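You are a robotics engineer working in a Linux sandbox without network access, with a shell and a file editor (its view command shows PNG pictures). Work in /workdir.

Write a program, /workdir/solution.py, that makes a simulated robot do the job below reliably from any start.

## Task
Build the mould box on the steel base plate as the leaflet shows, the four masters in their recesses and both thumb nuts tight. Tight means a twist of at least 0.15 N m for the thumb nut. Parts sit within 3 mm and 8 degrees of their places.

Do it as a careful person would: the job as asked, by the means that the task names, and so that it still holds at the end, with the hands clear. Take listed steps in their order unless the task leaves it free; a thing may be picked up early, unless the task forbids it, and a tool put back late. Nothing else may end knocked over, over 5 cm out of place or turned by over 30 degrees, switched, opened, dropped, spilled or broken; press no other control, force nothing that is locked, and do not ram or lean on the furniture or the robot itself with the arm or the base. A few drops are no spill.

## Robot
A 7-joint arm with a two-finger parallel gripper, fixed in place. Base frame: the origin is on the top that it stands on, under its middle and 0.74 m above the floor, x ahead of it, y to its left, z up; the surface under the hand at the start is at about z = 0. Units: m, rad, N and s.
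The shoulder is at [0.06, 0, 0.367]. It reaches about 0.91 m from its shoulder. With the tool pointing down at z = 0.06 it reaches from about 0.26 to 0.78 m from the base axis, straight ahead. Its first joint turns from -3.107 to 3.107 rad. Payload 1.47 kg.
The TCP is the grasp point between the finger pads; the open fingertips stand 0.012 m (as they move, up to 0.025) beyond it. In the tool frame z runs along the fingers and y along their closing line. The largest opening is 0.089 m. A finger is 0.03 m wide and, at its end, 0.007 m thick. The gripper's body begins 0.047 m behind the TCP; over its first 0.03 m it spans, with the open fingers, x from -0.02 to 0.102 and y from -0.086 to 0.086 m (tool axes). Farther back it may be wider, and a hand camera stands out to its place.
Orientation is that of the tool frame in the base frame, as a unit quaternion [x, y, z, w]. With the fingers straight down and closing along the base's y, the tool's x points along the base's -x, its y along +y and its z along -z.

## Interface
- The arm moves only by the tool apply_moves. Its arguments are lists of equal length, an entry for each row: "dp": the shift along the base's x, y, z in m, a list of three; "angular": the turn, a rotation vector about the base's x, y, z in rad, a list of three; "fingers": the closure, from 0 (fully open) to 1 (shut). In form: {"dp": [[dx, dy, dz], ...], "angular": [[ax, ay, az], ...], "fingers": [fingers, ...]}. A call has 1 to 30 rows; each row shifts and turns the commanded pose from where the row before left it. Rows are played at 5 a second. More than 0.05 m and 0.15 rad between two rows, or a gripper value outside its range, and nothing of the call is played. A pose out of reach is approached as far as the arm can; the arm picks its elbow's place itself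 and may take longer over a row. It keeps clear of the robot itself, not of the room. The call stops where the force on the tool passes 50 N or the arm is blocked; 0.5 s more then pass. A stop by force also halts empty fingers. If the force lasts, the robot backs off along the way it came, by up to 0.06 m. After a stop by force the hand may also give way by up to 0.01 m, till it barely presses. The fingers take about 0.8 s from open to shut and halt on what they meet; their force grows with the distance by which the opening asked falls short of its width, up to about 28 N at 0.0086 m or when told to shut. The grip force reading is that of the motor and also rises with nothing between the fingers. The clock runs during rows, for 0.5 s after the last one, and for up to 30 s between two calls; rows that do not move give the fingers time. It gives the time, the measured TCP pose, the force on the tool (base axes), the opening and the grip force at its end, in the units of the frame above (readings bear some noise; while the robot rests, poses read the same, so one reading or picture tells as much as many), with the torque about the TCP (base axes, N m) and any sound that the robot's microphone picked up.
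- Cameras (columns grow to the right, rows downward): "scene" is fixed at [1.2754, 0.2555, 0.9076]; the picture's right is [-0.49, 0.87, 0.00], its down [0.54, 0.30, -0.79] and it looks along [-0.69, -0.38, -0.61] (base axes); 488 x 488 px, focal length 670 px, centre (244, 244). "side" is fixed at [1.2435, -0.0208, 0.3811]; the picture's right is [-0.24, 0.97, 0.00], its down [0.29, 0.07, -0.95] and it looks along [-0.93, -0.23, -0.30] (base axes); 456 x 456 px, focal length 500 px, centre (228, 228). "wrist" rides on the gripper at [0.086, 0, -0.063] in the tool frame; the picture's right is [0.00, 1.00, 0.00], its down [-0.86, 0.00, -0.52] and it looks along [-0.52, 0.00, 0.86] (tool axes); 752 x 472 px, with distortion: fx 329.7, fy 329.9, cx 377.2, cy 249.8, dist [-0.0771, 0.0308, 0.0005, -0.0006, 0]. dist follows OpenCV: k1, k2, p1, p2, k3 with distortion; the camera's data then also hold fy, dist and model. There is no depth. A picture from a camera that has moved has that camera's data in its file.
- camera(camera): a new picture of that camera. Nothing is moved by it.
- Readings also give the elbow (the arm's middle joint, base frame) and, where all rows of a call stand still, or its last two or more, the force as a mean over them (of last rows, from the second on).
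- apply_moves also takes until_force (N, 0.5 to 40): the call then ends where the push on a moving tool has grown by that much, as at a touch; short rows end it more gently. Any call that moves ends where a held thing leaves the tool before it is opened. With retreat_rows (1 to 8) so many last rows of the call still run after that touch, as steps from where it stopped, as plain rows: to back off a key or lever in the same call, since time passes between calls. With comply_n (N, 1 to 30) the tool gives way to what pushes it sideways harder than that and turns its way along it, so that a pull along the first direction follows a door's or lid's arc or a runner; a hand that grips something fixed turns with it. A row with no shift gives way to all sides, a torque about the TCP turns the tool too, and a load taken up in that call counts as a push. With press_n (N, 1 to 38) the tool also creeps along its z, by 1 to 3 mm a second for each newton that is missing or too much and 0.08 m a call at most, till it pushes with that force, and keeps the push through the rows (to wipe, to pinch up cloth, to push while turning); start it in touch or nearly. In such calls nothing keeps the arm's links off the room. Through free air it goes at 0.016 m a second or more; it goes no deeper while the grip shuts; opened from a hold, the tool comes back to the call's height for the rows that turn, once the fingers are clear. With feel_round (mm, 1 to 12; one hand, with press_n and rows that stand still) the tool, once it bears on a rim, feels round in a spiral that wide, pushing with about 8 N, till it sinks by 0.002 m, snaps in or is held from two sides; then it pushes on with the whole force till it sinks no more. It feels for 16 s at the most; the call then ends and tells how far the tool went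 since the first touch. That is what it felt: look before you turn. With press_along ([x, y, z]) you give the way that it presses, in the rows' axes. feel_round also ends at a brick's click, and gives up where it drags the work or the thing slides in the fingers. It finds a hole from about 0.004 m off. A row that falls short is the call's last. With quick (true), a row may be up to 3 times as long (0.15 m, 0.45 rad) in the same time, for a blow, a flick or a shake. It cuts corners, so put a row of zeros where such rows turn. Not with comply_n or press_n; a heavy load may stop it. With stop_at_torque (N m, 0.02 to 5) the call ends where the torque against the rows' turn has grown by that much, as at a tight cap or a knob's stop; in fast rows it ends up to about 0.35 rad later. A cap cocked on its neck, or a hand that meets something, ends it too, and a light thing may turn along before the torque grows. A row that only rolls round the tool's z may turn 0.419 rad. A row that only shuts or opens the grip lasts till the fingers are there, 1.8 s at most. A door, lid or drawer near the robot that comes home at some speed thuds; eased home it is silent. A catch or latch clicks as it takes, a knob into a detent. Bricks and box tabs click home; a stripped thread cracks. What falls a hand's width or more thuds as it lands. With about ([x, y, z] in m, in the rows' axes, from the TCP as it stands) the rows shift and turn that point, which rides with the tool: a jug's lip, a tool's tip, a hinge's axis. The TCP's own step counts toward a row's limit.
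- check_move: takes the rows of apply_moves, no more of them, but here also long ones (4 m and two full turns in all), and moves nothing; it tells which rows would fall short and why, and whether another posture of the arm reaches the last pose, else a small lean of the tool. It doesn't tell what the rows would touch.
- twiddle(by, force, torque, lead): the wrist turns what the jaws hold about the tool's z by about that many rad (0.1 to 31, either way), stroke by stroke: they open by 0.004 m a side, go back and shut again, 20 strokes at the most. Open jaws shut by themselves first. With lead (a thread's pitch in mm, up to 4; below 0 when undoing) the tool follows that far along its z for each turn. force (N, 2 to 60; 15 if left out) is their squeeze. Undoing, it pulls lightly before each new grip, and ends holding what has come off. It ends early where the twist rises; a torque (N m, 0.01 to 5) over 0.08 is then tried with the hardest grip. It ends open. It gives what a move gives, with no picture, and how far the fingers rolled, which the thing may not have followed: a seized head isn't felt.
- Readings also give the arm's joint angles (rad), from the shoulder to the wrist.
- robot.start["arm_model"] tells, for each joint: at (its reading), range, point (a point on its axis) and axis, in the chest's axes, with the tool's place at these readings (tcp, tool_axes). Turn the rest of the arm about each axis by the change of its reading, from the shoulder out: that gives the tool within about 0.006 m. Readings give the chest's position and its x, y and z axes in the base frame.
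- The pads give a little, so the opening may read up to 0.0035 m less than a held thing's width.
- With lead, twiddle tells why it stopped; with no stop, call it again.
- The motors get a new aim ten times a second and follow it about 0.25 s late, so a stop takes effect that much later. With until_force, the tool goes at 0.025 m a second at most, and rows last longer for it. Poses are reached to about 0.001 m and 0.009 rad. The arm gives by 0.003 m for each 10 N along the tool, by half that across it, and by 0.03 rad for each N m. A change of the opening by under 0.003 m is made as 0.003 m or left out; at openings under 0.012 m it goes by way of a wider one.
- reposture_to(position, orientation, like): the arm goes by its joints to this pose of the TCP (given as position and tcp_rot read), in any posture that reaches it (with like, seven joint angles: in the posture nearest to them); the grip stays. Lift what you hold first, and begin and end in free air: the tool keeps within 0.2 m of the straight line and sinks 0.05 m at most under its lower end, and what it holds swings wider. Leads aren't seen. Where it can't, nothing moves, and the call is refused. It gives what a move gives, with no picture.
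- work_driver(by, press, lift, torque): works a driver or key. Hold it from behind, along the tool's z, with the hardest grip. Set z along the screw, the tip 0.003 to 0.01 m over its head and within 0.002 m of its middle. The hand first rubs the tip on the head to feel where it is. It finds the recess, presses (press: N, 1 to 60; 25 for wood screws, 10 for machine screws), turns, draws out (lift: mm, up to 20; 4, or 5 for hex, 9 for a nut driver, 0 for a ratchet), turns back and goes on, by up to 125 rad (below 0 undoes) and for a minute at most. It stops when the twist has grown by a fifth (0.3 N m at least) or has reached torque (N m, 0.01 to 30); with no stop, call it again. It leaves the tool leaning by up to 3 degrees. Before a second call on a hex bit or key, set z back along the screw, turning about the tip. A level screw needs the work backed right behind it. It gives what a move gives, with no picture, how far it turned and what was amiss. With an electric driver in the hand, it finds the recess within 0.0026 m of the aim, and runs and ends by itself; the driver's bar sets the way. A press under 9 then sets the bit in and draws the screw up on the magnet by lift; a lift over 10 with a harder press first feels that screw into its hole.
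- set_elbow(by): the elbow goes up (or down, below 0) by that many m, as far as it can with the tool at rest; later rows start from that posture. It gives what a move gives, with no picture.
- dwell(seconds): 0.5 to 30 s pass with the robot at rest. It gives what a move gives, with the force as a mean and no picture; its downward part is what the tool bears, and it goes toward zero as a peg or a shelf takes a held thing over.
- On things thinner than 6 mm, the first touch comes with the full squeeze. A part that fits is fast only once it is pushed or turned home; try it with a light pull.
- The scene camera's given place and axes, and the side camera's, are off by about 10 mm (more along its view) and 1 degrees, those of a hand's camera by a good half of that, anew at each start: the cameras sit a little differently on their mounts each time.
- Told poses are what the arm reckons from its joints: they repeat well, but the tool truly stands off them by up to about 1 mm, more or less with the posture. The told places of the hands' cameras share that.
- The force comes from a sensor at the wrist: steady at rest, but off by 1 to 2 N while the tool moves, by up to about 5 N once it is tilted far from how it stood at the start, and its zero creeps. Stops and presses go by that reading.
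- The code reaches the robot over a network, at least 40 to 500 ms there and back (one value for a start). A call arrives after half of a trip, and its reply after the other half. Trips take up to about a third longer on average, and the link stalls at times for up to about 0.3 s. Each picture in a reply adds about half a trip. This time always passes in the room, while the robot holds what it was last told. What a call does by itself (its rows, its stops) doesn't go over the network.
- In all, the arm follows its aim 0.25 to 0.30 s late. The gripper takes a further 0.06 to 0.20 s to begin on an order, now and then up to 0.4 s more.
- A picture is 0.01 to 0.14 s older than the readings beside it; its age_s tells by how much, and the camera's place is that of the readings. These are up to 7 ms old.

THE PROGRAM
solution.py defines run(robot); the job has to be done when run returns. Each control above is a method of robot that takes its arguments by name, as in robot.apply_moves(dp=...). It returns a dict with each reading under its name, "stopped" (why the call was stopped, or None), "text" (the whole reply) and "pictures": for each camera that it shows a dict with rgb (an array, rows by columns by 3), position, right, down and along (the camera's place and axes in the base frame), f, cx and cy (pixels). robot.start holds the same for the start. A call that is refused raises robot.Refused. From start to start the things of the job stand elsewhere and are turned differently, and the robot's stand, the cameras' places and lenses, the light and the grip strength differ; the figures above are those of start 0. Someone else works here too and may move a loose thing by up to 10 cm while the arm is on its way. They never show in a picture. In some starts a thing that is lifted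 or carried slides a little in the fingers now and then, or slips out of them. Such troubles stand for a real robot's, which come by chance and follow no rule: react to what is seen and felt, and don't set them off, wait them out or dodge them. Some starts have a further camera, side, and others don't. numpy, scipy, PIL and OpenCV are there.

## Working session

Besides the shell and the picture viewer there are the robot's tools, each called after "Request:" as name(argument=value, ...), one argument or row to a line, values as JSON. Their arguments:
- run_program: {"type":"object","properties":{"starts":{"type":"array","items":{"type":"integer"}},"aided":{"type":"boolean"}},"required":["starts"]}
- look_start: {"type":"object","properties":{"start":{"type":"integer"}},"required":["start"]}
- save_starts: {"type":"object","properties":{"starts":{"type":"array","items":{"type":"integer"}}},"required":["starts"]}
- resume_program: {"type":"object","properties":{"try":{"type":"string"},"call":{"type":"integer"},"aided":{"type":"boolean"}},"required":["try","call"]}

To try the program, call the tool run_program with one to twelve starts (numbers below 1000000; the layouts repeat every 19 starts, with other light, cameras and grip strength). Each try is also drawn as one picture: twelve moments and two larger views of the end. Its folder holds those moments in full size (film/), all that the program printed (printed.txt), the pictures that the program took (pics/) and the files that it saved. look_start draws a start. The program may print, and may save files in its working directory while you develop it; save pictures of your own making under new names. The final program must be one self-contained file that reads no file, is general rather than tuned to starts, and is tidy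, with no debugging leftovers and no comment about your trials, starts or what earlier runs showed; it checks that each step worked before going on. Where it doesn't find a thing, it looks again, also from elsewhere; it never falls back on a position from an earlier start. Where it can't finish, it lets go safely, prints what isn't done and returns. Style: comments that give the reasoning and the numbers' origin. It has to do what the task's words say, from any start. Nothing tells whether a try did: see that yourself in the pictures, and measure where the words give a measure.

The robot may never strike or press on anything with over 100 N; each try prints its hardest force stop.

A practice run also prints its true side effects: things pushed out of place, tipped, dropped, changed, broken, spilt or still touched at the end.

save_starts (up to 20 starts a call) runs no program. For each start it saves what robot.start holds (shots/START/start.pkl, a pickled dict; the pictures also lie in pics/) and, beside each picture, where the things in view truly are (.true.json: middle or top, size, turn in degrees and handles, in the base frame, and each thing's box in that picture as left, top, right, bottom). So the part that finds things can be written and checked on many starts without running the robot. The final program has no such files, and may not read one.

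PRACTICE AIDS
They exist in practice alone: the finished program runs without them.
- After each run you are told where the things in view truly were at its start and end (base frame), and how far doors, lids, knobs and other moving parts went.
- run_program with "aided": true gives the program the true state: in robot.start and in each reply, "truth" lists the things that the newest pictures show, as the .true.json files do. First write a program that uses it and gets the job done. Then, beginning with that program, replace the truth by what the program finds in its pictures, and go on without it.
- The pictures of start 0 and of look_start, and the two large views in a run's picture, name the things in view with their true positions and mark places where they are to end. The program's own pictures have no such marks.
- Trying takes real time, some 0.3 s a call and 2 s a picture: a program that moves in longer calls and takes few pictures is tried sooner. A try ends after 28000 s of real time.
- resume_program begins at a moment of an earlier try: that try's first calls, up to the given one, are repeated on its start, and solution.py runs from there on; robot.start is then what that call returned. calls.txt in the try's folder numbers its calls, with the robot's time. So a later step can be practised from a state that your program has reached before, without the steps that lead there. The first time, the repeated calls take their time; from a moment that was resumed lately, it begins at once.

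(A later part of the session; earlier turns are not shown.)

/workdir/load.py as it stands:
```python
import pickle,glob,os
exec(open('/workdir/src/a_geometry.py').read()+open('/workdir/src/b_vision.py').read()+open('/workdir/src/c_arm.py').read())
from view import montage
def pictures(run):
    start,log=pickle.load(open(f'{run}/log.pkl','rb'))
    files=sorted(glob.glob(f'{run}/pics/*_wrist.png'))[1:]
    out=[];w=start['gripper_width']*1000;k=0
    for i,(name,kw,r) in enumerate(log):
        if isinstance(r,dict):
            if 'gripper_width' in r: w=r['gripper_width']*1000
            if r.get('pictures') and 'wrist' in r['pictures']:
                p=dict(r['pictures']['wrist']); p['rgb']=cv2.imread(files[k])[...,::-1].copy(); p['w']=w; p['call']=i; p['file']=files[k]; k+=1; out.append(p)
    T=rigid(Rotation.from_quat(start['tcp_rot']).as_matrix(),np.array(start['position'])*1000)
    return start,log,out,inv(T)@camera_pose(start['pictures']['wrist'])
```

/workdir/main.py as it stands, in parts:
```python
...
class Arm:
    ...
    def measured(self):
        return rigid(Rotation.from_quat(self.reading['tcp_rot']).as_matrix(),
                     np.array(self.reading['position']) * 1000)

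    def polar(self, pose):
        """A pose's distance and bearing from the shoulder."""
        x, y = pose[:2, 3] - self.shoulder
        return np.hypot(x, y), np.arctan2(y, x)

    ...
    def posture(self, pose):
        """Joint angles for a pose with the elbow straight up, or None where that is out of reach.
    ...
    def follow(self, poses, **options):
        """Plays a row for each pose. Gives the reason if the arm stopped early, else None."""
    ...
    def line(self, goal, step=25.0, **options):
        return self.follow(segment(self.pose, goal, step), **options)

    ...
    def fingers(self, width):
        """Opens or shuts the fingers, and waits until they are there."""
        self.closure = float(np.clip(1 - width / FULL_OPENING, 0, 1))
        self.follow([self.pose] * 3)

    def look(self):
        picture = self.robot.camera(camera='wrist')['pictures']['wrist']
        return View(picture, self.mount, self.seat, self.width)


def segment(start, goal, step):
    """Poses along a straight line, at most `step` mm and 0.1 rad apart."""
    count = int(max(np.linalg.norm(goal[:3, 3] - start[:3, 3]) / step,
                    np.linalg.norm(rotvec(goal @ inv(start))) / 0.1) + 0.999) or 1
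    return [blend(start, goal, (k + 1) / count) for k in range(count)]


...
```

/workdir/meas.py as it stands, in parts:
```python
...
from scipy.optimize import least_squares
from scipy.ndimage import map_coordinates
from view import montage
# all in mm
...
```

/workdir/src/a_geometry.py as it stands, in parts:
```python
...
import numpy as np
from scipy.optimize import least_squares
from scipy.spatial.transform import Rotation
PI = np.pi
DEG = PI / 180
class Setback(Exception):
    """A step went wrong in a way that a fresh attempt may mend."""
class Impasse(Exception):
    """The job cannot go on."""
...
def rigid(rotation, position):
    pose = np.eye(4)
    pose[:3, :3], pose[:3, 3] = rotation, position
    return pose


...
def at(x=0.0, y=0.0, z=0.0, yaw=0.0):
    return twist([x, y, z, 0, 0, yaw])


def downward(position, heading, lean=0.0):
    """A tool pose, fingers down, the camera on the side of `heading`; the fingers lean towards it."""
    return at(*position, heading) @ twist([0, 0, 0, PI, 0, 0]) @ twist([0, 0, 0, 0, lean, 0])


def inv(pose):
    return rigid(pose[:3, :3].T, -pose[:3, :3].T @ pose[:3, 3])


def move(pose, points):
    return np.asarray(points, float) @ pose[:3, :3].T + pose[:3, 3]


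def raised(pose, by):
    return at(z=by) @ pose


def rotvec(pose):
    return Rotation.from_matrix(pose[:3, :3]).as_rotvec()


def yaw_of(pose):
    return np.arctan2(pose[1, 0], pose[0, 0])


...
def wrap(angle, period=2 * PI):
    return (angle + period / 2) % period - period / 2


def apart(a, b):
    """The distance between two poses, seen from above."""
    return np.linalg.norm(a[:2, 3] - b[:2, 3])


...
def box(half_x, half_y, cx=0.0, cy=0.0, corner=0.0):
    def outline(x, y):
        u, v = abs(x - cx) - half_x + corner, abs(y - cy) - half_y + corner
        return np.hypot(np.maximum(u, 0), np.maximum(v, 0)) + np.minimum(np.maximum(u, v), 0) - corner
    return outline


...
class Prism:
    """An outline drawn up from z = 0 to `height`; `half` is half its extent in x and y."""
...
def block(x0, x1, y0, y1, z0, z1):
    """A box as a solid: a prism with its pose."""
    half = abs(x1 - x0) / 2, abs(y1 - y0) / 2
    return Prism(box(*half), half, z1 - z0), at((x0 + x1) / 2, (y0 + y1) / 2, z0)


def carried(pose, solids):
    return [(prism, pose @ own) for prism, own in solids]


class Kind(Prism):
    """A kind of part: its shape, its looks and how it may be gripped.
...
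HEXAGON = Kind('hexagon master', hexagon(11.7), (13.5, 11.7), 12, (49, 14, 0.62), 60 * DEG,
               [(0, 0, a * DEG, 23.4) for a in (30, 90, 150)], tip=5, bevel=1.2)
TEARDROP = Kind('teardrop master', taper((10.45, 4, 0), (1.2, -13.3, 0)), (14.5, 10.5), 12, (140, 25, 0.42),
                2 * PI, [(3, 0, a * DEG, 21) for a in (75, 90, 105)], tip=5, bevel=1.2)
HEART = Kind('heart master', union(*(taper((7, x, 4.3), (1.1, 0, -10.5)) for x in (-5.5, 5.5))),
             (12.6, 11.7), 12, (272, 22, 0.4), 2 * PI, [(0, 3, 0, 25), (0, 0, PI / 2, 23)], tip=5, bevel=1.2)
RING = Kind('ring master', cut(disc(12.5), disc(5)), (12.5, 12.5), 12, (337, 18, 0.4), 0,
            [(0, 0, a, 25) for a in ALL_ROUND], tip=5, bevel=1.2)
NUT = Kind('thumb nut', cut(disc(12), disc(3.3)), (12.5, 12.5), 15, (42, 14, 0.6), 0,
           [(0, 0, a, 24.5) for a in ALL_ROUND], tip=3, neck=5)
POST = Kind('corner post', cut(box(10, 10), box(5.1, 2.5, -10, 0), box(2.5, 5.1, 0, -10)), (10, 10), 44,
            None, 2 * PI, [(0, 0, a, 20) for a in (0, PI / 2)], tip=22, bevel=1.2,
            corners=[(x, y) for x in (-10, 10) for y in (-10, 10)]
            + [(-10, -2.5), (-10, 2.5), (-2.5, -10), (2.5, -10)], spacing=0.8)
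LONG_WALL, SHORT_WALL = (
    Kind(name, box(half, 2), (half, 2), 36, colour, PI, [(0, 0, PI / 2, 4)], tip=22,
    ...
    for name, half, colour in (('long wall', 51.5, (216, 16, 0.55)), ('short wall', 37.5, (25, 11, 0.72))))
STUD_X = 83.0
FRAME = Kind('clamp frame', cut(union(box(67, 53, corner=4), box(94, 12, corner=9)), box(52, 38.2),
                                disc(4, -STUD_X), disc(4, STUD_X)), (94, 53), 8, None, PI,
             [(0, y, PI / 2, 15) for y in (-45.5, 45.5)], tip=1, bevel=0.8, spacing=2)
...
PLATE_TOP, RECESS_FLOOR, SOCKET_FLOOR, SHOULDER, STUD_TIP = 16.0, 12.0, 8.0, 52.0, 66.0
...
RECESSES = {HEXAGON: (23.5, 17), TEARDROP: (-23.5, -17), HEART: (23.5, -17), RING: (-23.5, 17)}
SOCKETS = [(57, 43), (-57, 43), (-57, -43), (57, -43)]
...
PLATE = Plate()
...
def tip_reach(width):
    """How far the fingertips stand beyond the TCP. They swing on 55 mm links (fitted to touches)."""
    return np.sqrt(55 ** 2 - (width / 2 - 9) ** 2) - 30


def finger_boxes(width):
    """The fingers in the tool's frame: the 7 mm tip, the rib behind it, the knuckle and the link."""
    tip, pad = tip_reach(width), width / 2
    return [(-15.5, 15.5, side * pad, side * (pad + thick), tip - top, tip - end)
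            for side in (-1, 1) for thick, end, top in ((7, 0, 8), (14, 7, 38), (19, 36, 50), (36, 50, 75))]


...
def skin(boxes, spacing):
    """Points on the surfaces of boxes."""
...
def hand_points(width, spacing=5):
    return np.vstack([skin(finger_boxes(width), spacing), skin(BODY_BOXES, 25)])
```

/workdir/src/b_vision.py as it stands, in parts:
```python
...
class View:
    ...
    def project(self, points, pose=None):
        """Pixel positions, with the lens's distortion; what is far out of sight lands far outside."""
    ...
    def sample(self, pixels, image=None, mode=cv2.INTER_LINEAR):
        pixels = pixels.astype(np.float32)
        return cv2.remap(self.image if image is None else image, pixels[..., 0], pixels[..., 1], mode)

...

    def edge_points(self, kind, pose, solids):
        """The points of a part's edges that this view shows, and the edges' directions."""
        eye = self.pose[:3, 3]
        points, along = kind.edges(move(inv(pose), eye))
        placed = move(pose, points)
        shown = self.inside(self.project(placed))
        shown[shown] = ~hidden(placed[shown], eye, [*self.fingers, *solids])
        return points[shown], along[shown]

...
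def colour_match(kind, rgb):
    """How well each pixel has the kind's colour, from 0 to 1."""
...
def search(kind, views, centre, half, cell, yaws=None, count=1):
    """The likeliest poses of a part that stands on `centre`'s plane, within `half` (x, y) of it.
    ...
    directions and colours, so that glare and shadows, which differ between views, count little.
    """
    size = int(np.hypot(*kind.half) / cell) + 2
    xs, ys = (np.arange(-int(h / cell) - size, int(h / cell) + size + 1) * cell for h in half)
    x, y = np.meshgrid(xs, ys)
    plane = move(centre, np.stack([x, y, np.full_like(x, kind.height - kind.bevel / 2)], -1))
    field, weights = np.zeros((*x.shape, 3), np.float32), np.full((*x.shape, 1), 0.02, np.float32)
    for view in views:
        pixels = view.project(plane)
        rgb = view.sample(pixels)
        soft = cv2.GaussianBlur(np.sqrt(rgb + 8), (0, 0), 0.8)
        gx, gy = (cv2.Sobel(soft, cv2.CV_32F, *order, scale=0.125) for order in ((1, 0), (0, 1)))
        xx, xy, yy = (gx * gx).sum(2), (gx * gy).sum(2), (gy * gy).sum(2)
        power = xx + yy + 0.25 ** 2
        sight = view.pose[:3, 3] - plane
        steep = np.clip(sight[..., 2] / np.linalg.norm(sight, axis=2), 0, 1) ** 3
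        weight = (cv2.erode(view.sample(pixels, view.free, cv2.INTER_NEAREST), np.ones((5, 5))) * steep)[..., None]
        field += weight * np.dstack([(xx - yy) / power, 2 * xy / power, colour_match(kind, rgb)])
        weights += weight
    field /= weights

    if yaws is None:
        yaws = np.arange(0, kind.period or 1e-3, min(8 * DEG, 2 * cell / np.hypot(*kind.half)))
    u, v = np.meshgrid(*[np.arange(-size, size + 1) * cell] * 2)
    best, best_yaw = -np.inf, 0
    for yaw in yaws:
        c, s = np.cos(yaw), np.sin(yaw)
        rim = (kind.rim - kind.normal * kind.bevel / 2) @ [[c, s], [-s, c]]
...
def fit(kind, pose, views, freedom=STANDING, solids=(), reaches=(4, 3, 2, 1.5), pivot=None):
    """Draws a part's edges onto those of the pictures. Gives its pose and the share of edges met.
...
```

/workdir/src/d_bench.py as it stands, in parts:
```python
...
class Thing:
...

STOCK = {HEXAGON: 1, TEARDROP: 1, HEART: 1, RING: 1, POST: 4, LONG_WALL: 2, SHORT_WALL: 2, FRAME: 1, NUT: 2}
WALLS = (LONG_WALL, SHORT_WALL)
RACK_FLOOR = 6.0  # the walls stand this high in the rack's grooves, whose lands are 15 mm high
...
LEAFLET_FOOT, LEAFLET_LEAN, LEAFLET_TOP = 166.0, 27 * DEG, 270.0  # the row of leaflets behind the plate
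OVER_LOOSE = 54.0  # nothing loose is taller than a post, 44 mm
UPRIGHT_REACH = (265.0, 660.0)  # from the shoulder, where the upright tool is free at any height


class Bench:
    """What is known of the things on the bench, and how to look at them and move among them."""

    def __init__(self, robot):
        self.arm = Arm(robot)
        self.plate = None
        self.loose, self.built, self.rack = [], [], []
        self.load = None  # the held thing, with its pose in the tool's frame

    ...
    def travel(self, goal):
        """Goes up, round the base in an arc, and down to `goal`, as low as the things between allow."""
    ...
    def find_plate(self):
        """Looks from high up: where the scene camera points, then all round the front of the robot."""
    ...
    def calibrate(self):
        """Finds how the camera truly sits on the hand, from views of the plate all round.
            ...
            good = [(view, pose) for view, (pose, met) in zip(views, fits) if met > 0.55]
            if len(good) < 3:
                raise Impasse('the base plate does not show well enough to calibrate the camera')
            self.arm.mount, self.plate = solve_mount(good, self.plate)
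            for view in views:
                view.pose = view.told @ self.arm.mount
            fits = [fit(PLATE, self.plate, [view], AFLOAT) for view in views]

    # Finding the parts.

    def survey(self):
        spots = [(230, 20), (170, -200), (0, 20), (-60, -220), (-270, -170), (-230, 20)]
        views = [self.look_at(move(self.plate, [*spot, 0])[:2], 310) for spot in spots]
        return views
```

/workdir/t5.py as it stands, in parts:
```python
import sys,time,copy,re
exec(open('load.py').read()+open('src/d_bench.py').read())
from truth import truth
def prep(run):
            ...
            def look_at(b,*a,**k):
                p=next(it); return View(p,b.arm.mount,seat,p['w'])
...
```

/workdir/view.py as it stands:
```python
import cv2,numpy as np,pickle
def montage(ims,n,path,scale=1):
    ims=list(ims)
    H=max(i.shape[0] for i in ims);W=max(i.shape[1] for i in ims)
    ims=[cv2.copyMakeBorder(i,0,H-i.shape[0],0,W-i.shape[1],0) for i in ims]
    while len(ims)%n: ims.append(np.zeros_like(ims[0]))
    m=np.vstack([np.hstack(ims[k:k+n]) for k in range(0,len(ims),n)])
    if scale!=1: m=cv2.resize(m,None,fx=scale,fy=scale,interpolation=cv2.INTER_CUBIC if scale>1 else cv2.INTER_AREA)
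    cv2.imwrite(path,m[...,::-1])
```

```bash
cd /workdir && python3 - <<'E'
s=open('src/d_bench.py').read()
j=s.index("    # Finding the parts.")
s=s[:j]+'''    # Finding the parts.

    def missing(self, kind):
        return STOCK[kind] - sum(thing.kind is kind for thing in self.loose + self.built)

    def vacant(self, kind, pose):
        """Whether a part could stand there: before the leaflets, and in nothing that is known."""
        heart = move(pose, np.column_stack([kind.rim[::4] * 0.8, np.full(len(kind.rim[::4]), kind.height - 3)]))
        return (self.room(heart) > 0 and move(inv(self.plate), pose[:3, 3])[1] < LEAFLET_FOOT
                and all(apart(pose, other) > 10 for name, other in self.lookalikes if name == kind.name))

    def detect(self, views, centre, half):
        """Adds to the loose things what is missing from the stock and shows in these views."""
        for kind in STOCK:
            if not self.missing(kind):
                continue
            found = []
            for pose, score in search(kind, views, raised(centre, RACK_FLOOR * (kind in WALLS)), half,
                                      1.5 if kind is FRAME else 1.0, count=STOCK[kind] + 6):
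                if self.vacant(kind, pose):
                    pose, met = fit(kind, pose, views, solids=self.solids() + rack_around(kind, pose))
                    found.append((min(score, 1) + met, met, pose))
            found.sort(key=lambda entry: -entry[0])
            print(kind.name, ' '.join(f'{m - e:.2f}/{e:.2f}@{p[0, 3]:.0f},{p[1, 3]:.0f}' for m, e, p in found[:STOCK[kind] + 1]))  # DEBUG
            for merit, met, pose in found:
                if merit > 1.25 and self.missing(kind) and self.vacant(kind, pose):
                    self.loose.append(Thing(kind, pose))
                    self.rack += rack_around(kind, pose)

    def survey(self, spots=SURVEY_SPOTS):
        """Looks over all the bench around the plate; notes the parts, and where else it isn't bare."""
        views = [self.look_at(move(self.plate, [*spot, 0])[:2], 310) for spot in spots]
        self.detect(views, self.plate @ at(*FIELD_CENTRE), FIELD_HALF)
        x, y = np.meshgrid(*(np.arange(c - h, c + h, 2.0) for c, h in zip(FIELD_CENTRE, FIELD_HALF)))
        plane = move(self.plate, np.stack([x, y, np.full_like(x, 8)], -1))
        total, weights = 0.02, 0.02
        for view in views:
            _, (xx, _, yy), weight = view.redraw(plane)
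            total, weights = total + weight * (xx + yy) / (xx + yy + 0.5 ** 2), weights + weight
        self.clutter = total / weights

    def clutter_at(self, points):
        """How busy the bench looks under these points, from 0 (bare) to 1 (edges, or never seen)."""
        cells = (move(inv(self.plate), points)[:, :2] - FIELD_CENTRE + FIELD_HALF) / 2
        return map_coordinates(self.clutter, cells.T[::-1], order=1, cval=1)


def rack_around(kind, pose):
    """The piece of the rack that a wall stands in: 112 mm long, and 30 mm from wall to wall."""
    return carried(raised(pose, -RACK_FLOOR), [block(-56, 56, -15, 15, 0, 15)]) if kind in WALLS else []
'''
s=s.replace("STOCK = {HEXAGON: 1, TEARDROP: 1, HEART: 1, RING: 1, POST: 4, LONG_WALL: 2, SHORT_WALL: 2, FRAME: 1, NUT: 2}",
"""# What there is to find, the least mistakable first: its place is then ruled out for the rest.
STOCK = {FRAME: 1, POST: 4, LONG_WALL: 2, SHORT_WALL: 2, TEARDROP: 1, HEART: 1, RING: 1, HEXAGON: 1, NUT: 2}""")
s=s.replace("""upright tool is free at any height
""","""upright tool is free at any height
# The part of the bench that is searched, in the plate's frame, and six looks that cover it.
FIELD_CENTRE, FIELD_HALF = (0, -90), (420, 270)
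SURVEY_SPOTS = [(230, 20), (170, -200), (0, 20), (-60, -220), (-270, -170), (-230, 20)]
""")
s=s.replace("""        self.plate = None
        self.loose, self.built, self.rack = [], [], []
""","""        self.plate = self.clutter = None
        self.loose, self.built, self.rack = [], [], []
        self.lookalikes = []  # what seemed a part from afar but not from near
""")
open('src/d_bench.py','w').write(s)

s=open('src/b_vision.py').read()
old=s[s.index("        pixels = view.project(plane)\n"):s.index("    field /= weights")]
s=s.replace(old,'''        rgb, (xx, xy, yy), weight = view.redraw(plane)
        power = xx + yy + 0.25 ** 2
        field += weight[..., None] * np.dstack([(xx - yy) / power, 2 * xy / power, colour_match(kind, rgb)])
        weights += weight[..., None]
''')
s=s.replace('''    def edge_points(self, kind''','''    def redraw(self, plane):
        """The picture on a level grid of points: its colours, its gradients' products and its worth.

        It is worth most where it is seen from straight above, and nothing behind the fingers.
        """
        pixels = self.project(plane)
        rgb = self.sample(pixels)
        soft = cv2.GaussianBlur(np.sqrt(rgb + 8), (0, 0), 0.8)
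        gx, gy = (cv2.Sobel(soft, cv2.CV_32F, *order, scale=0.125) for order in ((1, 0), (0, 1)))
        sight = self.pose[:3, 3] - plane
        steep = np.clip(sight[..., 2] / np.linalg.norm(sight, axis=2), 0, 1) ** 3
        free = cv2.erode(self.sample(pixels, self.free, cv2.INTER_NEAREST), np.ones((5, 5)))
        return rgb, ((gx * gx).sum(2), (gx * gy).sum(2), (gy * gy).sum(2)), free * steep

    def edge_points(self, kind''')
open('src/b_vision.py','w').write(s)
s=open('src/a_geometry.py').read()
s=s.replace("from scipy.optimize","from scipy.ndimage import map_coordinates\nfrom scipy.optimize")
old=s[s.index("LONG_WALL, SHORT_WALL = ("):s.index("STUD_X = 83.0")]
s=s.replace(old,'''# A short wall is taken by its top 7 mm: any deeper, the opening finger would meet the stud behind it.
LONG_WALL, SHORT_WALL = (
    Kind(name, box(half, 2), (half, 2), 36, colour, PI, [(0, 0, PI / 2, 4)], tip=tip,
         corners=[(x, y) for x in (-half, half) for y in (-2, 2)], spacing=0.8)
    for name, half, colour, tip in (('long wall', 51.5, (216, 16, 0.55), 20), ('short wall', 37.5, (25, 11, 0.72), 29)))
''')
open('src/a_geometry.py','w').write(s)
E
cat > src/e_job.py <<'E'


# -------------------------------------------------------------------------------------------- job

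# The leaflet's steps: what goes where, in the plate's frame. The first two masters lie diagonally, so
# that the fingers have room between them; each post turns its slots to its neighbours.
STEPS = [(kind, at(*xy, RECESS_FLOOR)) for kind, xy in RECESSES.items()]
STEPS += [(POST, at(*xy, SOCKET_FLOOR, k * PI / 2)) for k, xy in enumerate(SOCKETS)]
STEPS += [(SHORT_WALL, at(x, 0, PLATE_TOP, PI / 2)) for x in (-57, 57)]
STEPS += [(LONG_WALL, at(0, y, PLATE_TOP)) for y in (-43, 43)]
STEPS += [(FRAME, at(z=SHOULDER))]
STEPS += [(NUT, at(x, 0, SHOULDER + FRAME.height)) for x in (-STUD_X, STUD_X)]


def mouth(kind):
    """The height at which a part's underside first meets what it goes into."""
    return STUD_TIP if kind in (FRAME, NUT) else SHOULDER if kind in WALLS else PLATE_TOP


def turns(kind):
    """The turns about its axis that leave a part as it is."""
    return [at(yaw=yaw) for yaw in np.arange(0, 2 * PI - 0.01, kind.period or 15 * DEG)]


class Grasp:
    """A way to hold a part: the tool's pose in the part's frame, and the fingers' openings."""

    def __init__(self, kind, x, y, heading, width, lean=0.0):
        self.width, self.lean = width, lean
        self.opening, self.release = max(width + 10, 14), max(width + 4, 13)
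        # A leaning pad goes down corner first, so the part is taken nearer to that corner.
        reach, side = tip_reach(width), -np.sign(lean)
        tool = downward([0, 0, 0], heading, lean)
        grip, corner = move(tool, [[side * min(8, abs(lean) / DEG / 2), 0, reach - 4], [side * 15.5, 0, reach]])
        self.tool = at(x - grip[0], y - grip[1], kind.tip - corner[2]) @ tool


def grasps(kind, leans=(0.0,)):
    return [Grasp(kind, x, y, closing + turn, width, lean)
            for x, y, closing, width in kind.grips for turn in (-PI / 2, PI / 2) for lean in leans]


class Job(Bench):
    """The work itself."""

    # Choosing a grasp.

    def cost(self, tool, opening, but=None):
        """How awkward a tool pose is: little room, a wrist near its end; infinite if it can't be had."""
        joints = self.arm.posture(tool)
        if joints is None or self.arm.posture(raised(tool, 70)) is None:
            return np.inf
        room = self.room(move(tool, hand_points(opening)), but)
        return np.inf if room < 0.3 else 4 / min(room, 12) + 0.1 * joints[6] ** 2

    def pick_cost(self, thing, grasp):
        tool = thing.pose @ grasp.tool
        tips = move(tool, skin(finger_boxes(grasp.opening)[::4], 4))
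        spent = sum(np.allclose(tool, other, atol=3) and np.allclose(tool[:3, :3], other[:3, :3], atol=0.4)
                    for other in self.failed)
        return self.cost(tool, grasp.opening, thing) + 3 * self.clutter_at(tips).mean() + 2 * spent

    def plan(self, thing, goal):
        """The best upright grasp that both takes a thing and sets it at `goal`: (cost, grasp, goal)."""
        best, costs = (np.inf, None, None), {}
        for grasp in grasps(thing.kind):
            picking = self.pick_cost(thing, grasp)
            for turn in turns(thing.kind) if picking < best[0] else ():
                tool = self.plate @ goal @ turn @ grasp.tool
                key = tuple(np.round(np.r_[tool[:3, 3], 10 * tool[:2, 0]]))
                if key not in costs:
                    costs[key] = self.cost(raised(tool, 2), grasp.release, thing)
                swing = abs(self.wrist(tool) - self.wrist(thing.pose @ grasp.tool))
                best = min(best, (picking + costs[key] + 0.1 * swing, grasp, goal @ turn), key=lambda plan: plan[0])
        return best

    def wrist(self, tool):
        return wrap(yaw_of(tool) - self.arm.polar(tool)[1])

    # Taking a part.

    def confirm(self, thing, view):
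        """Measures a loose thing in a close view. False if it isn't there."""
        kind = thing.kind
        yaws = np.arange(-12, 12.1, 3) * DEG if kind.period else [0]
        (pose, score), = search(kind, [view], thing.pose, (12, 12), 0.5 if max(kind.half) < 20 else 1.0, yaws)
        fits = [fit(kind, guess, [view], solids=self.solids(thing)) for guess in (thing.pose, pose)]
        pose, met = max(fits, key=lambda found: found[1])
        print(f'  near: score {score:.2f} met {met:.2f} moved {move(inv(thing.pose), pose[:3, 3]).round(1)} {wrap(yaw_of(pose) - yaw_of(thing.pose)) / DEG:.1f}')  # DEBUG
        if met > 0.45:
            thing.pose = pose
        return met > 0.45

    def take(self, thing, grasp):
        arm, kind = self.arm, thing.kind
        rise = kind.height - kind.tip + 22
        arm.fingers(grasp.opening)
        for _ in range(3):
            before = thing.pose
            self.travel(raised(before @ grasp.tool, rise))
            if not self.confirm(thing, arm.look()):
                self.loose.remove(thing)
                self.doubted.append(thing)
                raise Setback(f'the {kind.name} is not where it was seen')
            if apart(before, thing.pose) < 5 and (not kind.period or abs(rotvec(inv(before) @ thing.pose)[2]) < 0.1):
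                break
            if self.cost(thing.pose @ grasp.tool, grasp.opening, thing) == np.inf:
                raise Setback(f'the {kind.name} needs another grasp')
        if not kind.period:
            thing.pose = rigid(before[:3, :3], thing.pose[:3, 3])
        tool = thing.pose @ grasp.tool
        stop = arm.follow(segment(arm.pose, raised(tool, rise - 16), 8) + segment(raised(tool, rise - 16), tool, 5),
                          until_force=6)
        if not stop:
            arm.fingers(0)
        print(f'  grip {arm.width:.1f} of {grasp.width} stop {stop} err {(arm.measured() - tool)[:3, 3].round(1)} F {arm.reading["force"]}')  # DEBUG
        if stop or not grasp.width - 4 < arm.width < grasp.width + 2.5:
            self.failed.append(tool)
            arm.fingers(grasp.opening)
            arm.line(raised(arm.pose, rise), 10)
            raise Setback(f'the fingers did not get the {kind.name}')
        self.loose.remove(thing)
        self.load, self.grasp = Thing(kind, inv(grasp.tool)), grasp
        arm.line(raised(tool, 20), 5)

    # Setting it down.

    def sight(self):
        """Measures the held part and the plate in one picture, so that the errors of both cancel."""
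        view, kind = self.arm.look(), self.load.kind
        held, met = fit(kind, view.tool @ self.load.pose, [view], (1.5, 0.4, 0.4, 0.004, 0.01, 0.03),
                        self.solids(), pivot=view.tool @ at(z=20))
        solids = [(kind, held)] + [(thing.kind, thing.pose) for thing in self.built]
        plate, shown = fit(PLATE, self.plate, [view], (1, 1, 0.7, 1e-4, 1e-4, 0.005), solids)
        d = inv(view.tool) @ held @ inv(self.load.pose)  # DEBUG
        print(f'  held {met:.2f} {(inv(view.tool) @ held - self.load.pose)[:3, 3].round(2)} {(rotvec(d) / DEG).round(1)} plate {shown:.2f} {(plate - self.plate)[:3, 3].round(2)} {wrap(yaw_of(plate) - yaw_of(self.plate)) / DEG:.2f}')  # DEBUG
        self.load.pose = inv(view.tool) @ held
        return plate

    def aim(self, plate, goal):
        """The tool's pose that has the held part at `goal`; the tool keeps its own tilt."""
        part = self.arm.pose @ self.load.pose
        turn = wrap(yaw_of(plate @ goal) - yaw_of(part)) if self.load.kind.period else 0
        return at(*(plate @ goal)[:3, 3], turn) @ at(*-part[:3, 3]) @ self.arm.pose

    def seat(self, goal):
        """Lowers the held part into its place, by touch."""
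        arm, kind = self.arm, self.load.kind
        depth = mouth(kind) - goal[2, 3]
        self.travel(raised(self.plate @ goal, depth + 12) @ inv(self.load.pose))
        for attempt in range(4):
            tool = self.aim(self.sight(), goal)
            arm.follow(segment(arm.pose, raised(tool, depth + 3), 3) + [raised(tool, depth + 3)])
            stop = arm.follow(segment(arm.pose, raised(tool, -4), 1.5), until_force=5)
            short = arm.measured()[2, 3] - tool[2, 3]
            print(f'  seat {stop} short {short:.1f} err {(arm.measured() - tool)[:2, 3].round(1)} F {arm.reading["force"]} w {arm.width:.1f}')  # DEBUG
            if short < 2 or kind is NUT:
                return
            arm.line(raised(tool, depth + 12), 5)
        raise Impasse(f'the {kind.name} does not go into its place')

    def let_go(self):
        arm, kind = self.arm, self.load.kind
        arm.fingers(self.grasp.release)
        self.load = None
        arm.line(raised(arm.pose, kind.height - kind.tip + 22), 6)

    def screw(self):
        arm = self.arm
        for _ in range(4):
            z = arm.measured()[2, 3]
            arm.reading = arm.robot.twiddle(by=20, force=15, torque=0.25, lead=1.0)
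            arm.pose = arm.measured()
            print('  twiddle', round(arm.pose[2, 3] - z, 1), arm.reading['text'])  # DEBUG
            if arm.reading['stopped']:
                break

    def check(self, kind, goal):
        view = self.arm.look()
        others = [(thing.kind, thing.pose) for thing in self.built]
        plate, _ = fit(PLATE, self.plate, [view], (1, 1, 0.7, 1e-4, 1e-4, 0.005), others + [(kind, self.plate @ goal)])
        pose, met = fit(kind, plate @ goal, [view], (1, 1, 1, 0.01, 0.01, 0.05), self.solids())
        d = inv(plate @ goal) @ pose
        print(f'  sits {met:.2f} {d[:3, 3].round(2)} {(rotvec(d) / DEG).round(1)}')  # DEBUG
        self.built.append(Thing(kind, self.plate @ goal))

    def step(self, kind, goal):
        for attempt in range(6):
            try:
                if not any(thing.kind is kind for thing in self.loose):
                    self.survey()
                plans = [(*self.plan(thing, goal), thing) for thing in self.loose if thing.kind is kind]
                cost, grasp, turned, thing = min(plans, key=lambda plan: plan[0], default=(np.inf,) * 4)
                print(f'{kind.name}: cost {cost:.2f} t {self.arm.reading["time_s"]:.0f}')  # DEBUG
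                if cost == np.inf:
                    print('  SKIPPED')
                    return
                self.take(thing, grasp)
                self.seat(turned)
                if kind is NUT:
                    self.screw()
                self.let_go()
                self.check(kind, turned)
                return
            except Setback as setback:
                print(f'Trying again: {setback}.')

    def prepare(self):
        self.failed, self.doubted = [], []
        self.arm.fingers(30)
        self.find_plate()
        self.calibrate()
        self.survey()

    def work(self):
        if self.plate is None:
            self.prepare()
        while len(self.built) < len(STEPS):
            n = len(self.built)
            self.step(*STEPS[len(self.built)])
            if n == len(self.built):
                self.built.append(Thing(STEPS[n][0], at(z=-500)))


def run(robot):
    job = Job(robot)
    try:
        job.work()
    except Impasse as impasse:
        print(impasse)
E
cat > shim.py <<'E'


# ---- development recorder
_run = run
def run(robot):
    import pickle, time, os
    log = []
    def strip(r):
        r = dict(r)
        if r.get('pictures'): r['pictures'] = {c: {k: v for k, v in p.items() if k != 'rgb'} for c, p in r['pictures'].items()}
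        return r
    class Rec:
        Refused = robot.Refused
        start = robot.start
        def __getattr__(s, name):
            def call(**kw):
                try: r = getattr(robot, name)(**kw)
                except robot.Refused as e:
                    log.append((name, kw, str(e))); raise
                log.append((name, kw, strip(r))); return r
            return call
    kinds = {k.name: k for k in [*STOCK, PLATE]}
    class P(pickle.Pickler):
        def persistent_id(s, o):
            if isinstance(o, Rec): return ('robot',)
            if isinstance(o, Kind): return ('kind', o.name)
            if isinstance(o, Prism): return ('prism', o.half, o.height)
            if isinstance(o, type) and o.__name__ in ('Job', 'Arm', 'Thing', 'Grasp', 'View'): return ('class', o.__name__)
    rec = Rec()
    class U(pickle.Unpickler):
        def persistent_load(s, p):
            return rec if p[0] == 'robot' else kinds[p[1]] if p[0] == 'kind' else globals()[p[1]] if p[0] == 'class' else Prism(box(*p[1]), p[1], p[2])
    step, base = Job.step, 0
    def saving(self, *a, **k):
        with open(f'state_{len(self.built):02d}_call{base + len(log):03d}.pkl', 'wb') as f: P(f).dump(self.__dict__)
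        return step(self, *a, **k)
    Job.step = saving
    if RESUME:
        base = int(RESUME[-7:-4])
        def init(self, robot):
            self.__dict__.update(U(open('/workdir/runs/' + RESUME, 'rb')).load())
        Job.__init__ = init
    t = time.time()
    try: _run(rec)
    finally:
        pickle.dump((strip(robot.start), log), open('log.pkl', 'wb')); print('real', round(time.time() - t), 'cpu', round(time.process_time()))
E
cat > build.sh <<'E'
#!/bin/bash
# ./build.sh [final | RUN/state_file.pkl]
cd /workdir; cat src/a_*.py src/b_*.py src/c_*.py src/d_*.py src/e_*.py > main.py
if [ "$1" == "final" ]; then grep -v '# DEBUG$' main.py > solution.py; else (cat main.py shim.py; echo "RESUME = '$1'") > solution.py; fi
python3 -c "import ast;ast.parse(open('/workdir/solution.py').read())"
E
./build.sh; cat > t7.py <<'E'
exec(open('t5.py').read().split("if __name__")[0]); exec(open('main.py').read())
for run in sys.argv[1:]:
    V,plate,T=prep(run)
    s=pickle.load(open(f'shots/{run.split("start")[1]}/start.pkl','rb'))
    class R: start=s
    j=Job(R); j.plate=plate; j.failed=[]; it=iter(V[7:13]); j.look_at=lambda *a,**k:next(it)
    t=time.time(); j.survey(); print(time.time()-t)
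    cv2.imwrite('pics/a.png',cv2.resize((j.clutter[::-1]*255).astype(np.uint8),None,fx=2,fy=2))
    for kind,goal in STEPS:
        t=time.time()
        plans=[(*j.plan(th,goal),th) for th in j.loose if th.kind is kind]
        c,g,tu,th=min(plans,key=lambda p:p[0])
        print(kind.name,round(c,2),round(time.time()-t,1), g and (round(yaw_of(tu@g.tool)/DEG),round(j.wrist(th.pose@g.tool),1),round(j.wrist(plate@tu@g.tool),1)))
        j.loose.remove(th); j.built.append(Thing(kind,plate@goal))
E
python3 t7.py runs/005_start0 runs/005_start3 | sed 's/np.float64//g'
```

```text
clamp frame 1.00/0.70@637,-318 0.53/0.28@216,-321
corner post 0.97/0.95@239,-55 1.00/0.86@505,-440 0.91/0.86@417,-220 0.89/0.85@184,-421 0.69/0.21@7,-228
long wall 0.89/0.87@7,-353 0.97/0.70@224,-325 0.94/0.70@233,-353
short wall 0.92/0.80@208,-267 1.00/0.72@216,-296 0.88/0.68@38,-480
teardrop master 1.00/0.95@288,-440 0.75/0.28@782,-289
heart master 1.00/0.84@469,-204 0.55/0.44@561,-155
ring master 1.00/0.88@382,-172 0.60/0.46@448,-145
hexagon master 0.99/0.64@562,-153 0.87/0.56@31,-226
thumb nut 1.00/0.80@641,-67 0.93/0.74@448,-145 0.93/0.61@34,-225
47.783546447753906
hexagon master 2.55 0.2 (120, (-0.3), (-0.3))
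teardrop master 2.69 0.1 (165, (-1.6), (0.4))
heart master 2.68 0.1 (90, (-1.7), (-0.8))
ring master 2.53 0.6 (105, (0.2), (-0.6))
corner post 2.34 0.3 (180, (0.8), (0.9))
corner post 2.53 0.2 (90, (1.2), (-0.9))
corner post 2.66 0.1 (180, (1.4), (0.6))
corner post inf 0.0 None
short wall 5.24 0.0 (90, (-1.8), (-0.9))
short wall 5.52 0.0 (90, (1.3), (-0.8))
long wall 2.24 0.1 (180, (1.4), (0.7))
long wall 2.9 0.0 (180, (0.1), (0.8))
clamp frame 2.66 0.1 (180, (-1.2), (0.8))
thumb nut 2.21 0.9 (165, (0.4), (0.4))
thumb nut 2.24 0.5 (120, (-0.2), (-0.2))
clamp frame 1.00/0.62@459,54 0.59/0.18@580,30
corner post 1.00/0.86@518,-264 1.00/0.81@583,59 0.98/0.80@695,-96 0.90/0.80@634,-19
long wall 1.00/0.91@700,-277 1.00/0.81@721,-256 0.78/0.49@883,-385
short wall 1.00/0.91@679,-298 1.00/0.89@658,-319 0.81/0.42@895,-274
teardrop master 1.00/0.95@727,-173 0.81/0.33@280,121
heart master 1.00/0.88@577,-252 0.58/0.47@304,-17
ring master 0.97/0.80@652,-205 0.78/0.51@233,16
hexagon master 1.00/0.69@439,-280 0.90/0.65@776,-453
thumb nut 1.00/0.82@234,16 0.94/0.78@304,-12 0.99/0.55@776,-451
57.275978803634644
hexagon master 2.55 0.1 (0, (-0.5), (-0.6))
teardrop master 2.72 0.1 (-15, (0.7), (-0.8))
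heart master 2.98 0.0 (90, (-1.4), (1.0))
ring master 2.49 0.3 (75, (-0.5), (0.7))
corner post 2.48 0.2 (90, (0.2), (1.0))
corner post 2.8 0.1 (90, (-1.1), (0.9))
corner post 2.6 0.1 (0, (-1.2), (-0.6))
corner post 3.14 0.0 (0, (-1.5), (-0.5))
short wall 5.05 0.1 (90, (-0.3), (0.9))
short wall 4.99 0.0 (90, (-0.3), (1.0))
long wall 2.37 0.1 (0, (-0.4), (-0.5))
long wall 2.43 0.0 (0, (-0.4), (-0.6))
clamp frame 2.23 0.1 (0, (0.8), (-0.5))
thumb nut 1.6 0.6 (0, (-0.7), (-0.7))
thumb nut inf 0.3 None
```

View /workdir/pics/a.png

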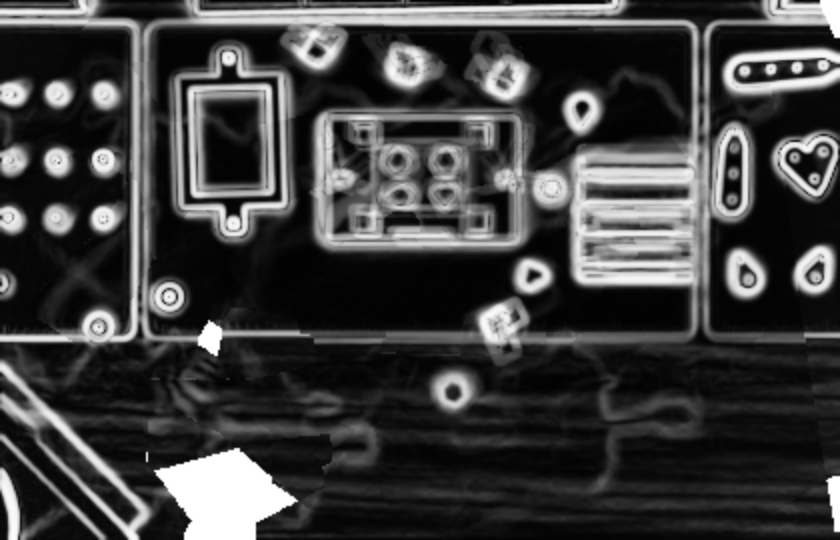

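Request:
run_program(
  starts=[3],
)

```text
start 3: the program ran to its end; ended at 554 s after 291 calls; force stops 0; side effects: mb wall3 is still touched; picture: runs/006_start3/film.png
truly, at the start (base frame, m): ring master middle [0.652, -0.205, 0.006], turned -44.0 degrees; hexagon master middle [0.439, -0.28, 0.006], turned 177.0 degrees; teardrop master middle [0.728, -0.172, 0.006], turned 129.0 degrees; heart master middle [0.578, -0.252, 0.006], turned 163.0 degrees; corner post middle [0.583, 0.059, 0.022], turned -167.0 degrees; corner post middle [0.518, -0.264, 0.022], turned -109.0 degrees; corner post middle [0.695, -0.096, 0.022], turned 105.0 degrees; corner post middle [0.634, -0.019, 0.022], turned -65.0 degrees; long wall middle [0.701, -0.276, 0.024], turned -45.0 degrees; long wall middle [0.722, -0.255, 0.024], turned -45.0 degrees; short wall middle [0.658, -0.319, 0.024], turned -45.0 degrees; short wall middle [0.68, -0.298, 0.024], turned -45.0 degrees; clamp frame middle [0.459, 0.054, 0.004], turned 47.0 degrees; thumb nut middle [0.234, 0.016, 0.008], turned -46.0 degrees; thumb nut middle [0.304, -0.012, 0.008], turned -93.0 degrees; moulding base plate middle [0.566, -0.107, 0.033], turned -45.0 degrees
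truly, at the end (base frame, m): ring master middle [0.561, -0.078, 0.019], turned 31.0 degrees; hexagon master middle [0.594, -0.112, 0.019], turned -165.0 degrees; teardrop master middle [0.537, -0.102, 0.019], turned 45.0 degrees; heart master middle [0.57, -0.136, 0.019], turned -44.0 degrees; corner post middle [0.576, -0.177, 0.03], turned -135.0 degrees; corner post middle [0.637, -0.117, 0.03], turned -45.0 degrees; corner post middle [0.496, -0.097, 0.03], turned 134.0 degrees; corner post middle [0.556, -0.036, 0.03], turned 45.0 degrees; long wall middle [0.701, -0.276, 0.024], turned -45.0 degrees; long wall middle [0.722, -0.255, 0.024], turned -45.0 degrees; short wall middle [0.658, -0.319, 0.024], turned -45.0 degrees; short wall middle [0.52, -0.072, 0.084], turned 47.0 degrees; clamp frame middle [0.459, 0.054, 0.004], turned 47.0 degrees; thumb nut middle [0.234, 0.016, 0.008], turned -46.0 degrees; thumb nut middle [0.304, -0.012, 0.008], turned -93.0 degrees; moulding base plate middle [0.566, -0.107, 0.033], turned -45.0 degrees
.5 0.2] F [0.9, 0.4, 1.7] w 20.0
  sits 0.87 [-0.38  0.26 -0.56] [-0.2 -0.2 -0.4]
corner post: cost 2.64 t 433
  near: score 1.07 met 0.87 moved [ 0.2 -0.1 -0. ] -0.4
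  grip 20.0 of 20 stop None err [-0.2 -0.1 -0.3] F [-0.2, -0.5, 0.9]
  held 0.75 [0.52 0.2  0.04] [ 0.1  0.7 -0.4] plate 0.76 [ 0.11 -0.12  0.08] -0.02
  seat stopped in row 10: the force on the tool changed by as much as was asked; the commanded pose now lies on the row's line, as far along as the tool got short -0.4 err [ 0.4 -0.6] F [-0.1, -0.4, 1.1] w 20.0
  sits 0.90 [ 0.44  0.21 -0.94] [ 0.2  0.2 -0.6]
corner post: cost 3.21 t 467
  near: score 1.15 met 0.96 moved [-0.2 -0.2 -0. ] 0.4
  grip 20.0 of 20 stop None err [ 0.4 -0.4 -0.3] F [-0.4, -0.4, 0.6]
  held 0.76 [0.17 0.08 0.32] [-0.1  0.9 -0.3] plate 0.80 [ 0.11  0.2  -0.08] -0.01
  seat stopped in row 10: the force on the tool changed by as much as was asked; the commanded pose now lies on the row's line, as far along as the tool got short -0.4 err [ 0.3 -0.6] F [-0.4, -0.5, 1.2] w 20.0
  sits 0.83 [-0.13 -0.57 -0.59] [ 0.2 -0.4 -0.5]
short wall: cost 5.03 t 501
  near: score 0.96 met 0.77 moved [ 9.2 -0.  -0. ] 0.4
  near: score 0.94 met 0.75 moved [ 0.2  0.  -0. ] 0.3
  grip 4.0 of 4 stop None err [ 0.4  0.4 -0.1] F [0.2, -0.1, 0.8]
  held 0.53 [-0.45 -0.14  0.  ] [-0.1 -0.   0.7] plate 0.82 [-0.02  0.13  0.71] -0.02
  seat stopped in row 6: the force on the tool changed by as much as was asked; the commanded pose now lies on the row's line, as far along as the tool got short 34.4 err [ 0.7 -0.3] F [-0.3, -0.5, 1.3] w 4.0
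  held 0.53 [-0.77 -0.08  0.03] [-0.  -0.   0.1] plate 0.84 [0.31 0.22 0.68] -0.06
  seat stopped in row 6: the force on the tool changed by as much as was asked; the commanded pose now lies on the row's line, as far along as the tool got short 34.0 err [-0.   0.1] F [-0.3, -0.5, 1.3] w 4.0
  held 0.48 [ 0.29 -0.06  0.12] [0. 0. 0.] plate 0.84 [0.28 0.17 0.59] -0.05
  seat stopped in row 7: the force on the tool changed by as much as was asked; the commanded pose now lies on the row's line, as far along as the tool got short 34.2 err [0.2 0.7] F [-0.4, -0.4, 0.9] w 4.0
  held 0.67 [-0.69 -0.45  0.07] [ 0.1 -0.   0.7] plate 0.83 [0.02 0.33 0.65] -0.05
  seat stopped in row 6: the force on the tool changed by as much as was asked; the commanded pose now lies on the row's line, as far along as the tool got short 34.3 err [-0.3 -0.2] F [-0.1, -0.4, 0.9] w 4.0
the short wall does not go into its place
real 624 cpu 77
```

```bash
cd /workdir && cut -c1-260 runs/006_start3/printed.txt | sed 's/stopped in row \([0-9]*\): the force on the tool changed.*tool got/touch r\1/' | sed -n '14,52p'; ls runs/006_start3/*.pkl; python3 -c "
exec(open('load.py').read())
s,l,P,seat=pictures('runs/006_start3')
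print(len(P))
montage([p['rgb'][40:400,150:600] for p in P[13:25]],4,'pics/a.png',0.9)
montage([p['rgb'] for p in P[-6:]],2,'pics/b.png',1)
"
```

```text
thumb nut 1.00/0.86@234,16 0.94/0.77@304,-12 0.99/0.53@775,-450
hexagon master: cost 2.53 t 126
  near: score 0.09 met 0.00 moved [-5.9 -3.3 -0. ] -9.9
Trying again: the hexagon master is not where it was seen.
hexagon master 1.00/0.70@477,-362 0.89/0.64@776,-453
hexagon master: cost 2.60 t 227
  near: score 1.18 met 0.64 moved [ 0.6 -0.1 -0. ] 1.0
  grip 23.2 of 23.4 stop None err [ 0.3 -0.3  0.4] F [-0.2, -0.2, 0.5]
  held 0.87 [0.26 0.3  0.28] [ 0.   0.1 -0. ] plate 0.74 [0.06 0.23 0.37] -0.10
  seat touch r8 short 1.2 err [ 0.9 -0.5] F [-0.2, -0.1, 0.6] w 23.2
  sits 0.96 [-0.87 -0.02  0.78] [-0.  -0.   0.6]
teardrop master: cost 2.72 t 264
  near: score 1.09 met 0.91 moved [ 0.4  0.1 -0. ] 0.3
  grip 20.9 of 21 stop None err [0.2 0.4 0.1] F [-0.1, -0.3, 0.7]
  held 0.77 [0.43 0.27 0.12] [-0.   0.   0.2] plate 0.79 [0.11 0.18 0.16] 0.03
  seat touch r7 short 1.3 err [ 0.1 -0.1] F [-0.2, -0.2, 1.1] w 20.9
  sits 0.84 [-1.04  0.06  0.76] [-0.   0.1 -0.7]
heart master: cost 3.01 t 298
  near: score 1.07 met 0.90 moved [-0.4 -0.1 -0. ] 0.1
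  grip 25.2 of 25 stop None err [0.1 0.  0.2] F [-0.1, -0.2, 0.6]
  held 0.68 [0.34 0.   0.26] [-0.   0.1  0.5] plate 0.78 [0.08 0.05 0.13] -0.01
  seat touch r7 short 1.1 err [ 0.3 -0.1] F [0.1, -0.2, 0.7] w 25.2
  sits 0.92 [-0.12 -0.85  0.78] [0.  0.  0.8]
ring master: cost 2.53 t 330
  near: score 1.23 met 0.91 moved [-0.3  0.4 -0. ] 0.0
  grip 24.8 of 25 stop None err [-0.1 -0.   0.2] F [0.0, -0.2, 0.5]
  held 0.81 [1.09 0.15 0.2 ] [-0.   0.2  0. ] plate 0.76 [-0.11  0.19  0.21] -0.05
  seat touch r7 short 1.1 err [ 0.2 -0.2] F [-0.1, -0.3, 1.3] w 24.8
  sits 0.87 [-0.89  0.27  0.46] [-0.1 -0.2 -0. ]
corner post: cost 2.50 t 364
  near: score 1.14 met 0.95 moved [-0.5 -0.2  0. ] -0.9
  grip 20.0 of 20 stop None err [-0.4 -0.  -0.4] F [0.0, -0.2, 0.7]
  held 0.72 [ 1.51  0.07 -0.01] [-0.2  0.9 -0.6] plate 0.71 [-0.25  0.33  0.15] -0.11
  seat touch r10 short -0.5 err [0.7 0. ] F [0.6, 0.2, 1.6] w 20.0
  sits 0.90 [-0.09 -0.35 -0.4 ] [ 0.2 -0.3 -0.1]
corner post: cost 2.79 t 397
  near: score 1.02 met 0.96 moved [-0.4  0.2 -0. ] -0.3
  grip 20.0 of 20 stop None err [ 0.1 -0.1 -0.1] F [-0.2, -0.4, 0.8]
  held 0.68 [1.03 0.03 0.09] [-0.2  0.8 -0.2] plate 0.81 [-0.03 -0.06  0.06] 0.04
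runs/006_start3/log.pkl
runs/006_start3/state_00_call066.pkl
runs/006_start3/state_01_call121.pkl
runs/006_start3/state_02_call142.pkl
runs/006_start3/state_03_call161.pkl
runs/006_start3/state_04_call180.pkl
runs/006_start3/state_05_call199.pkl
runs/006_start3/state_06_call219.pkl
runs/006_start3/state_07_call238.pkl
runs/006_start3/state_08_call257.pkl
50
```

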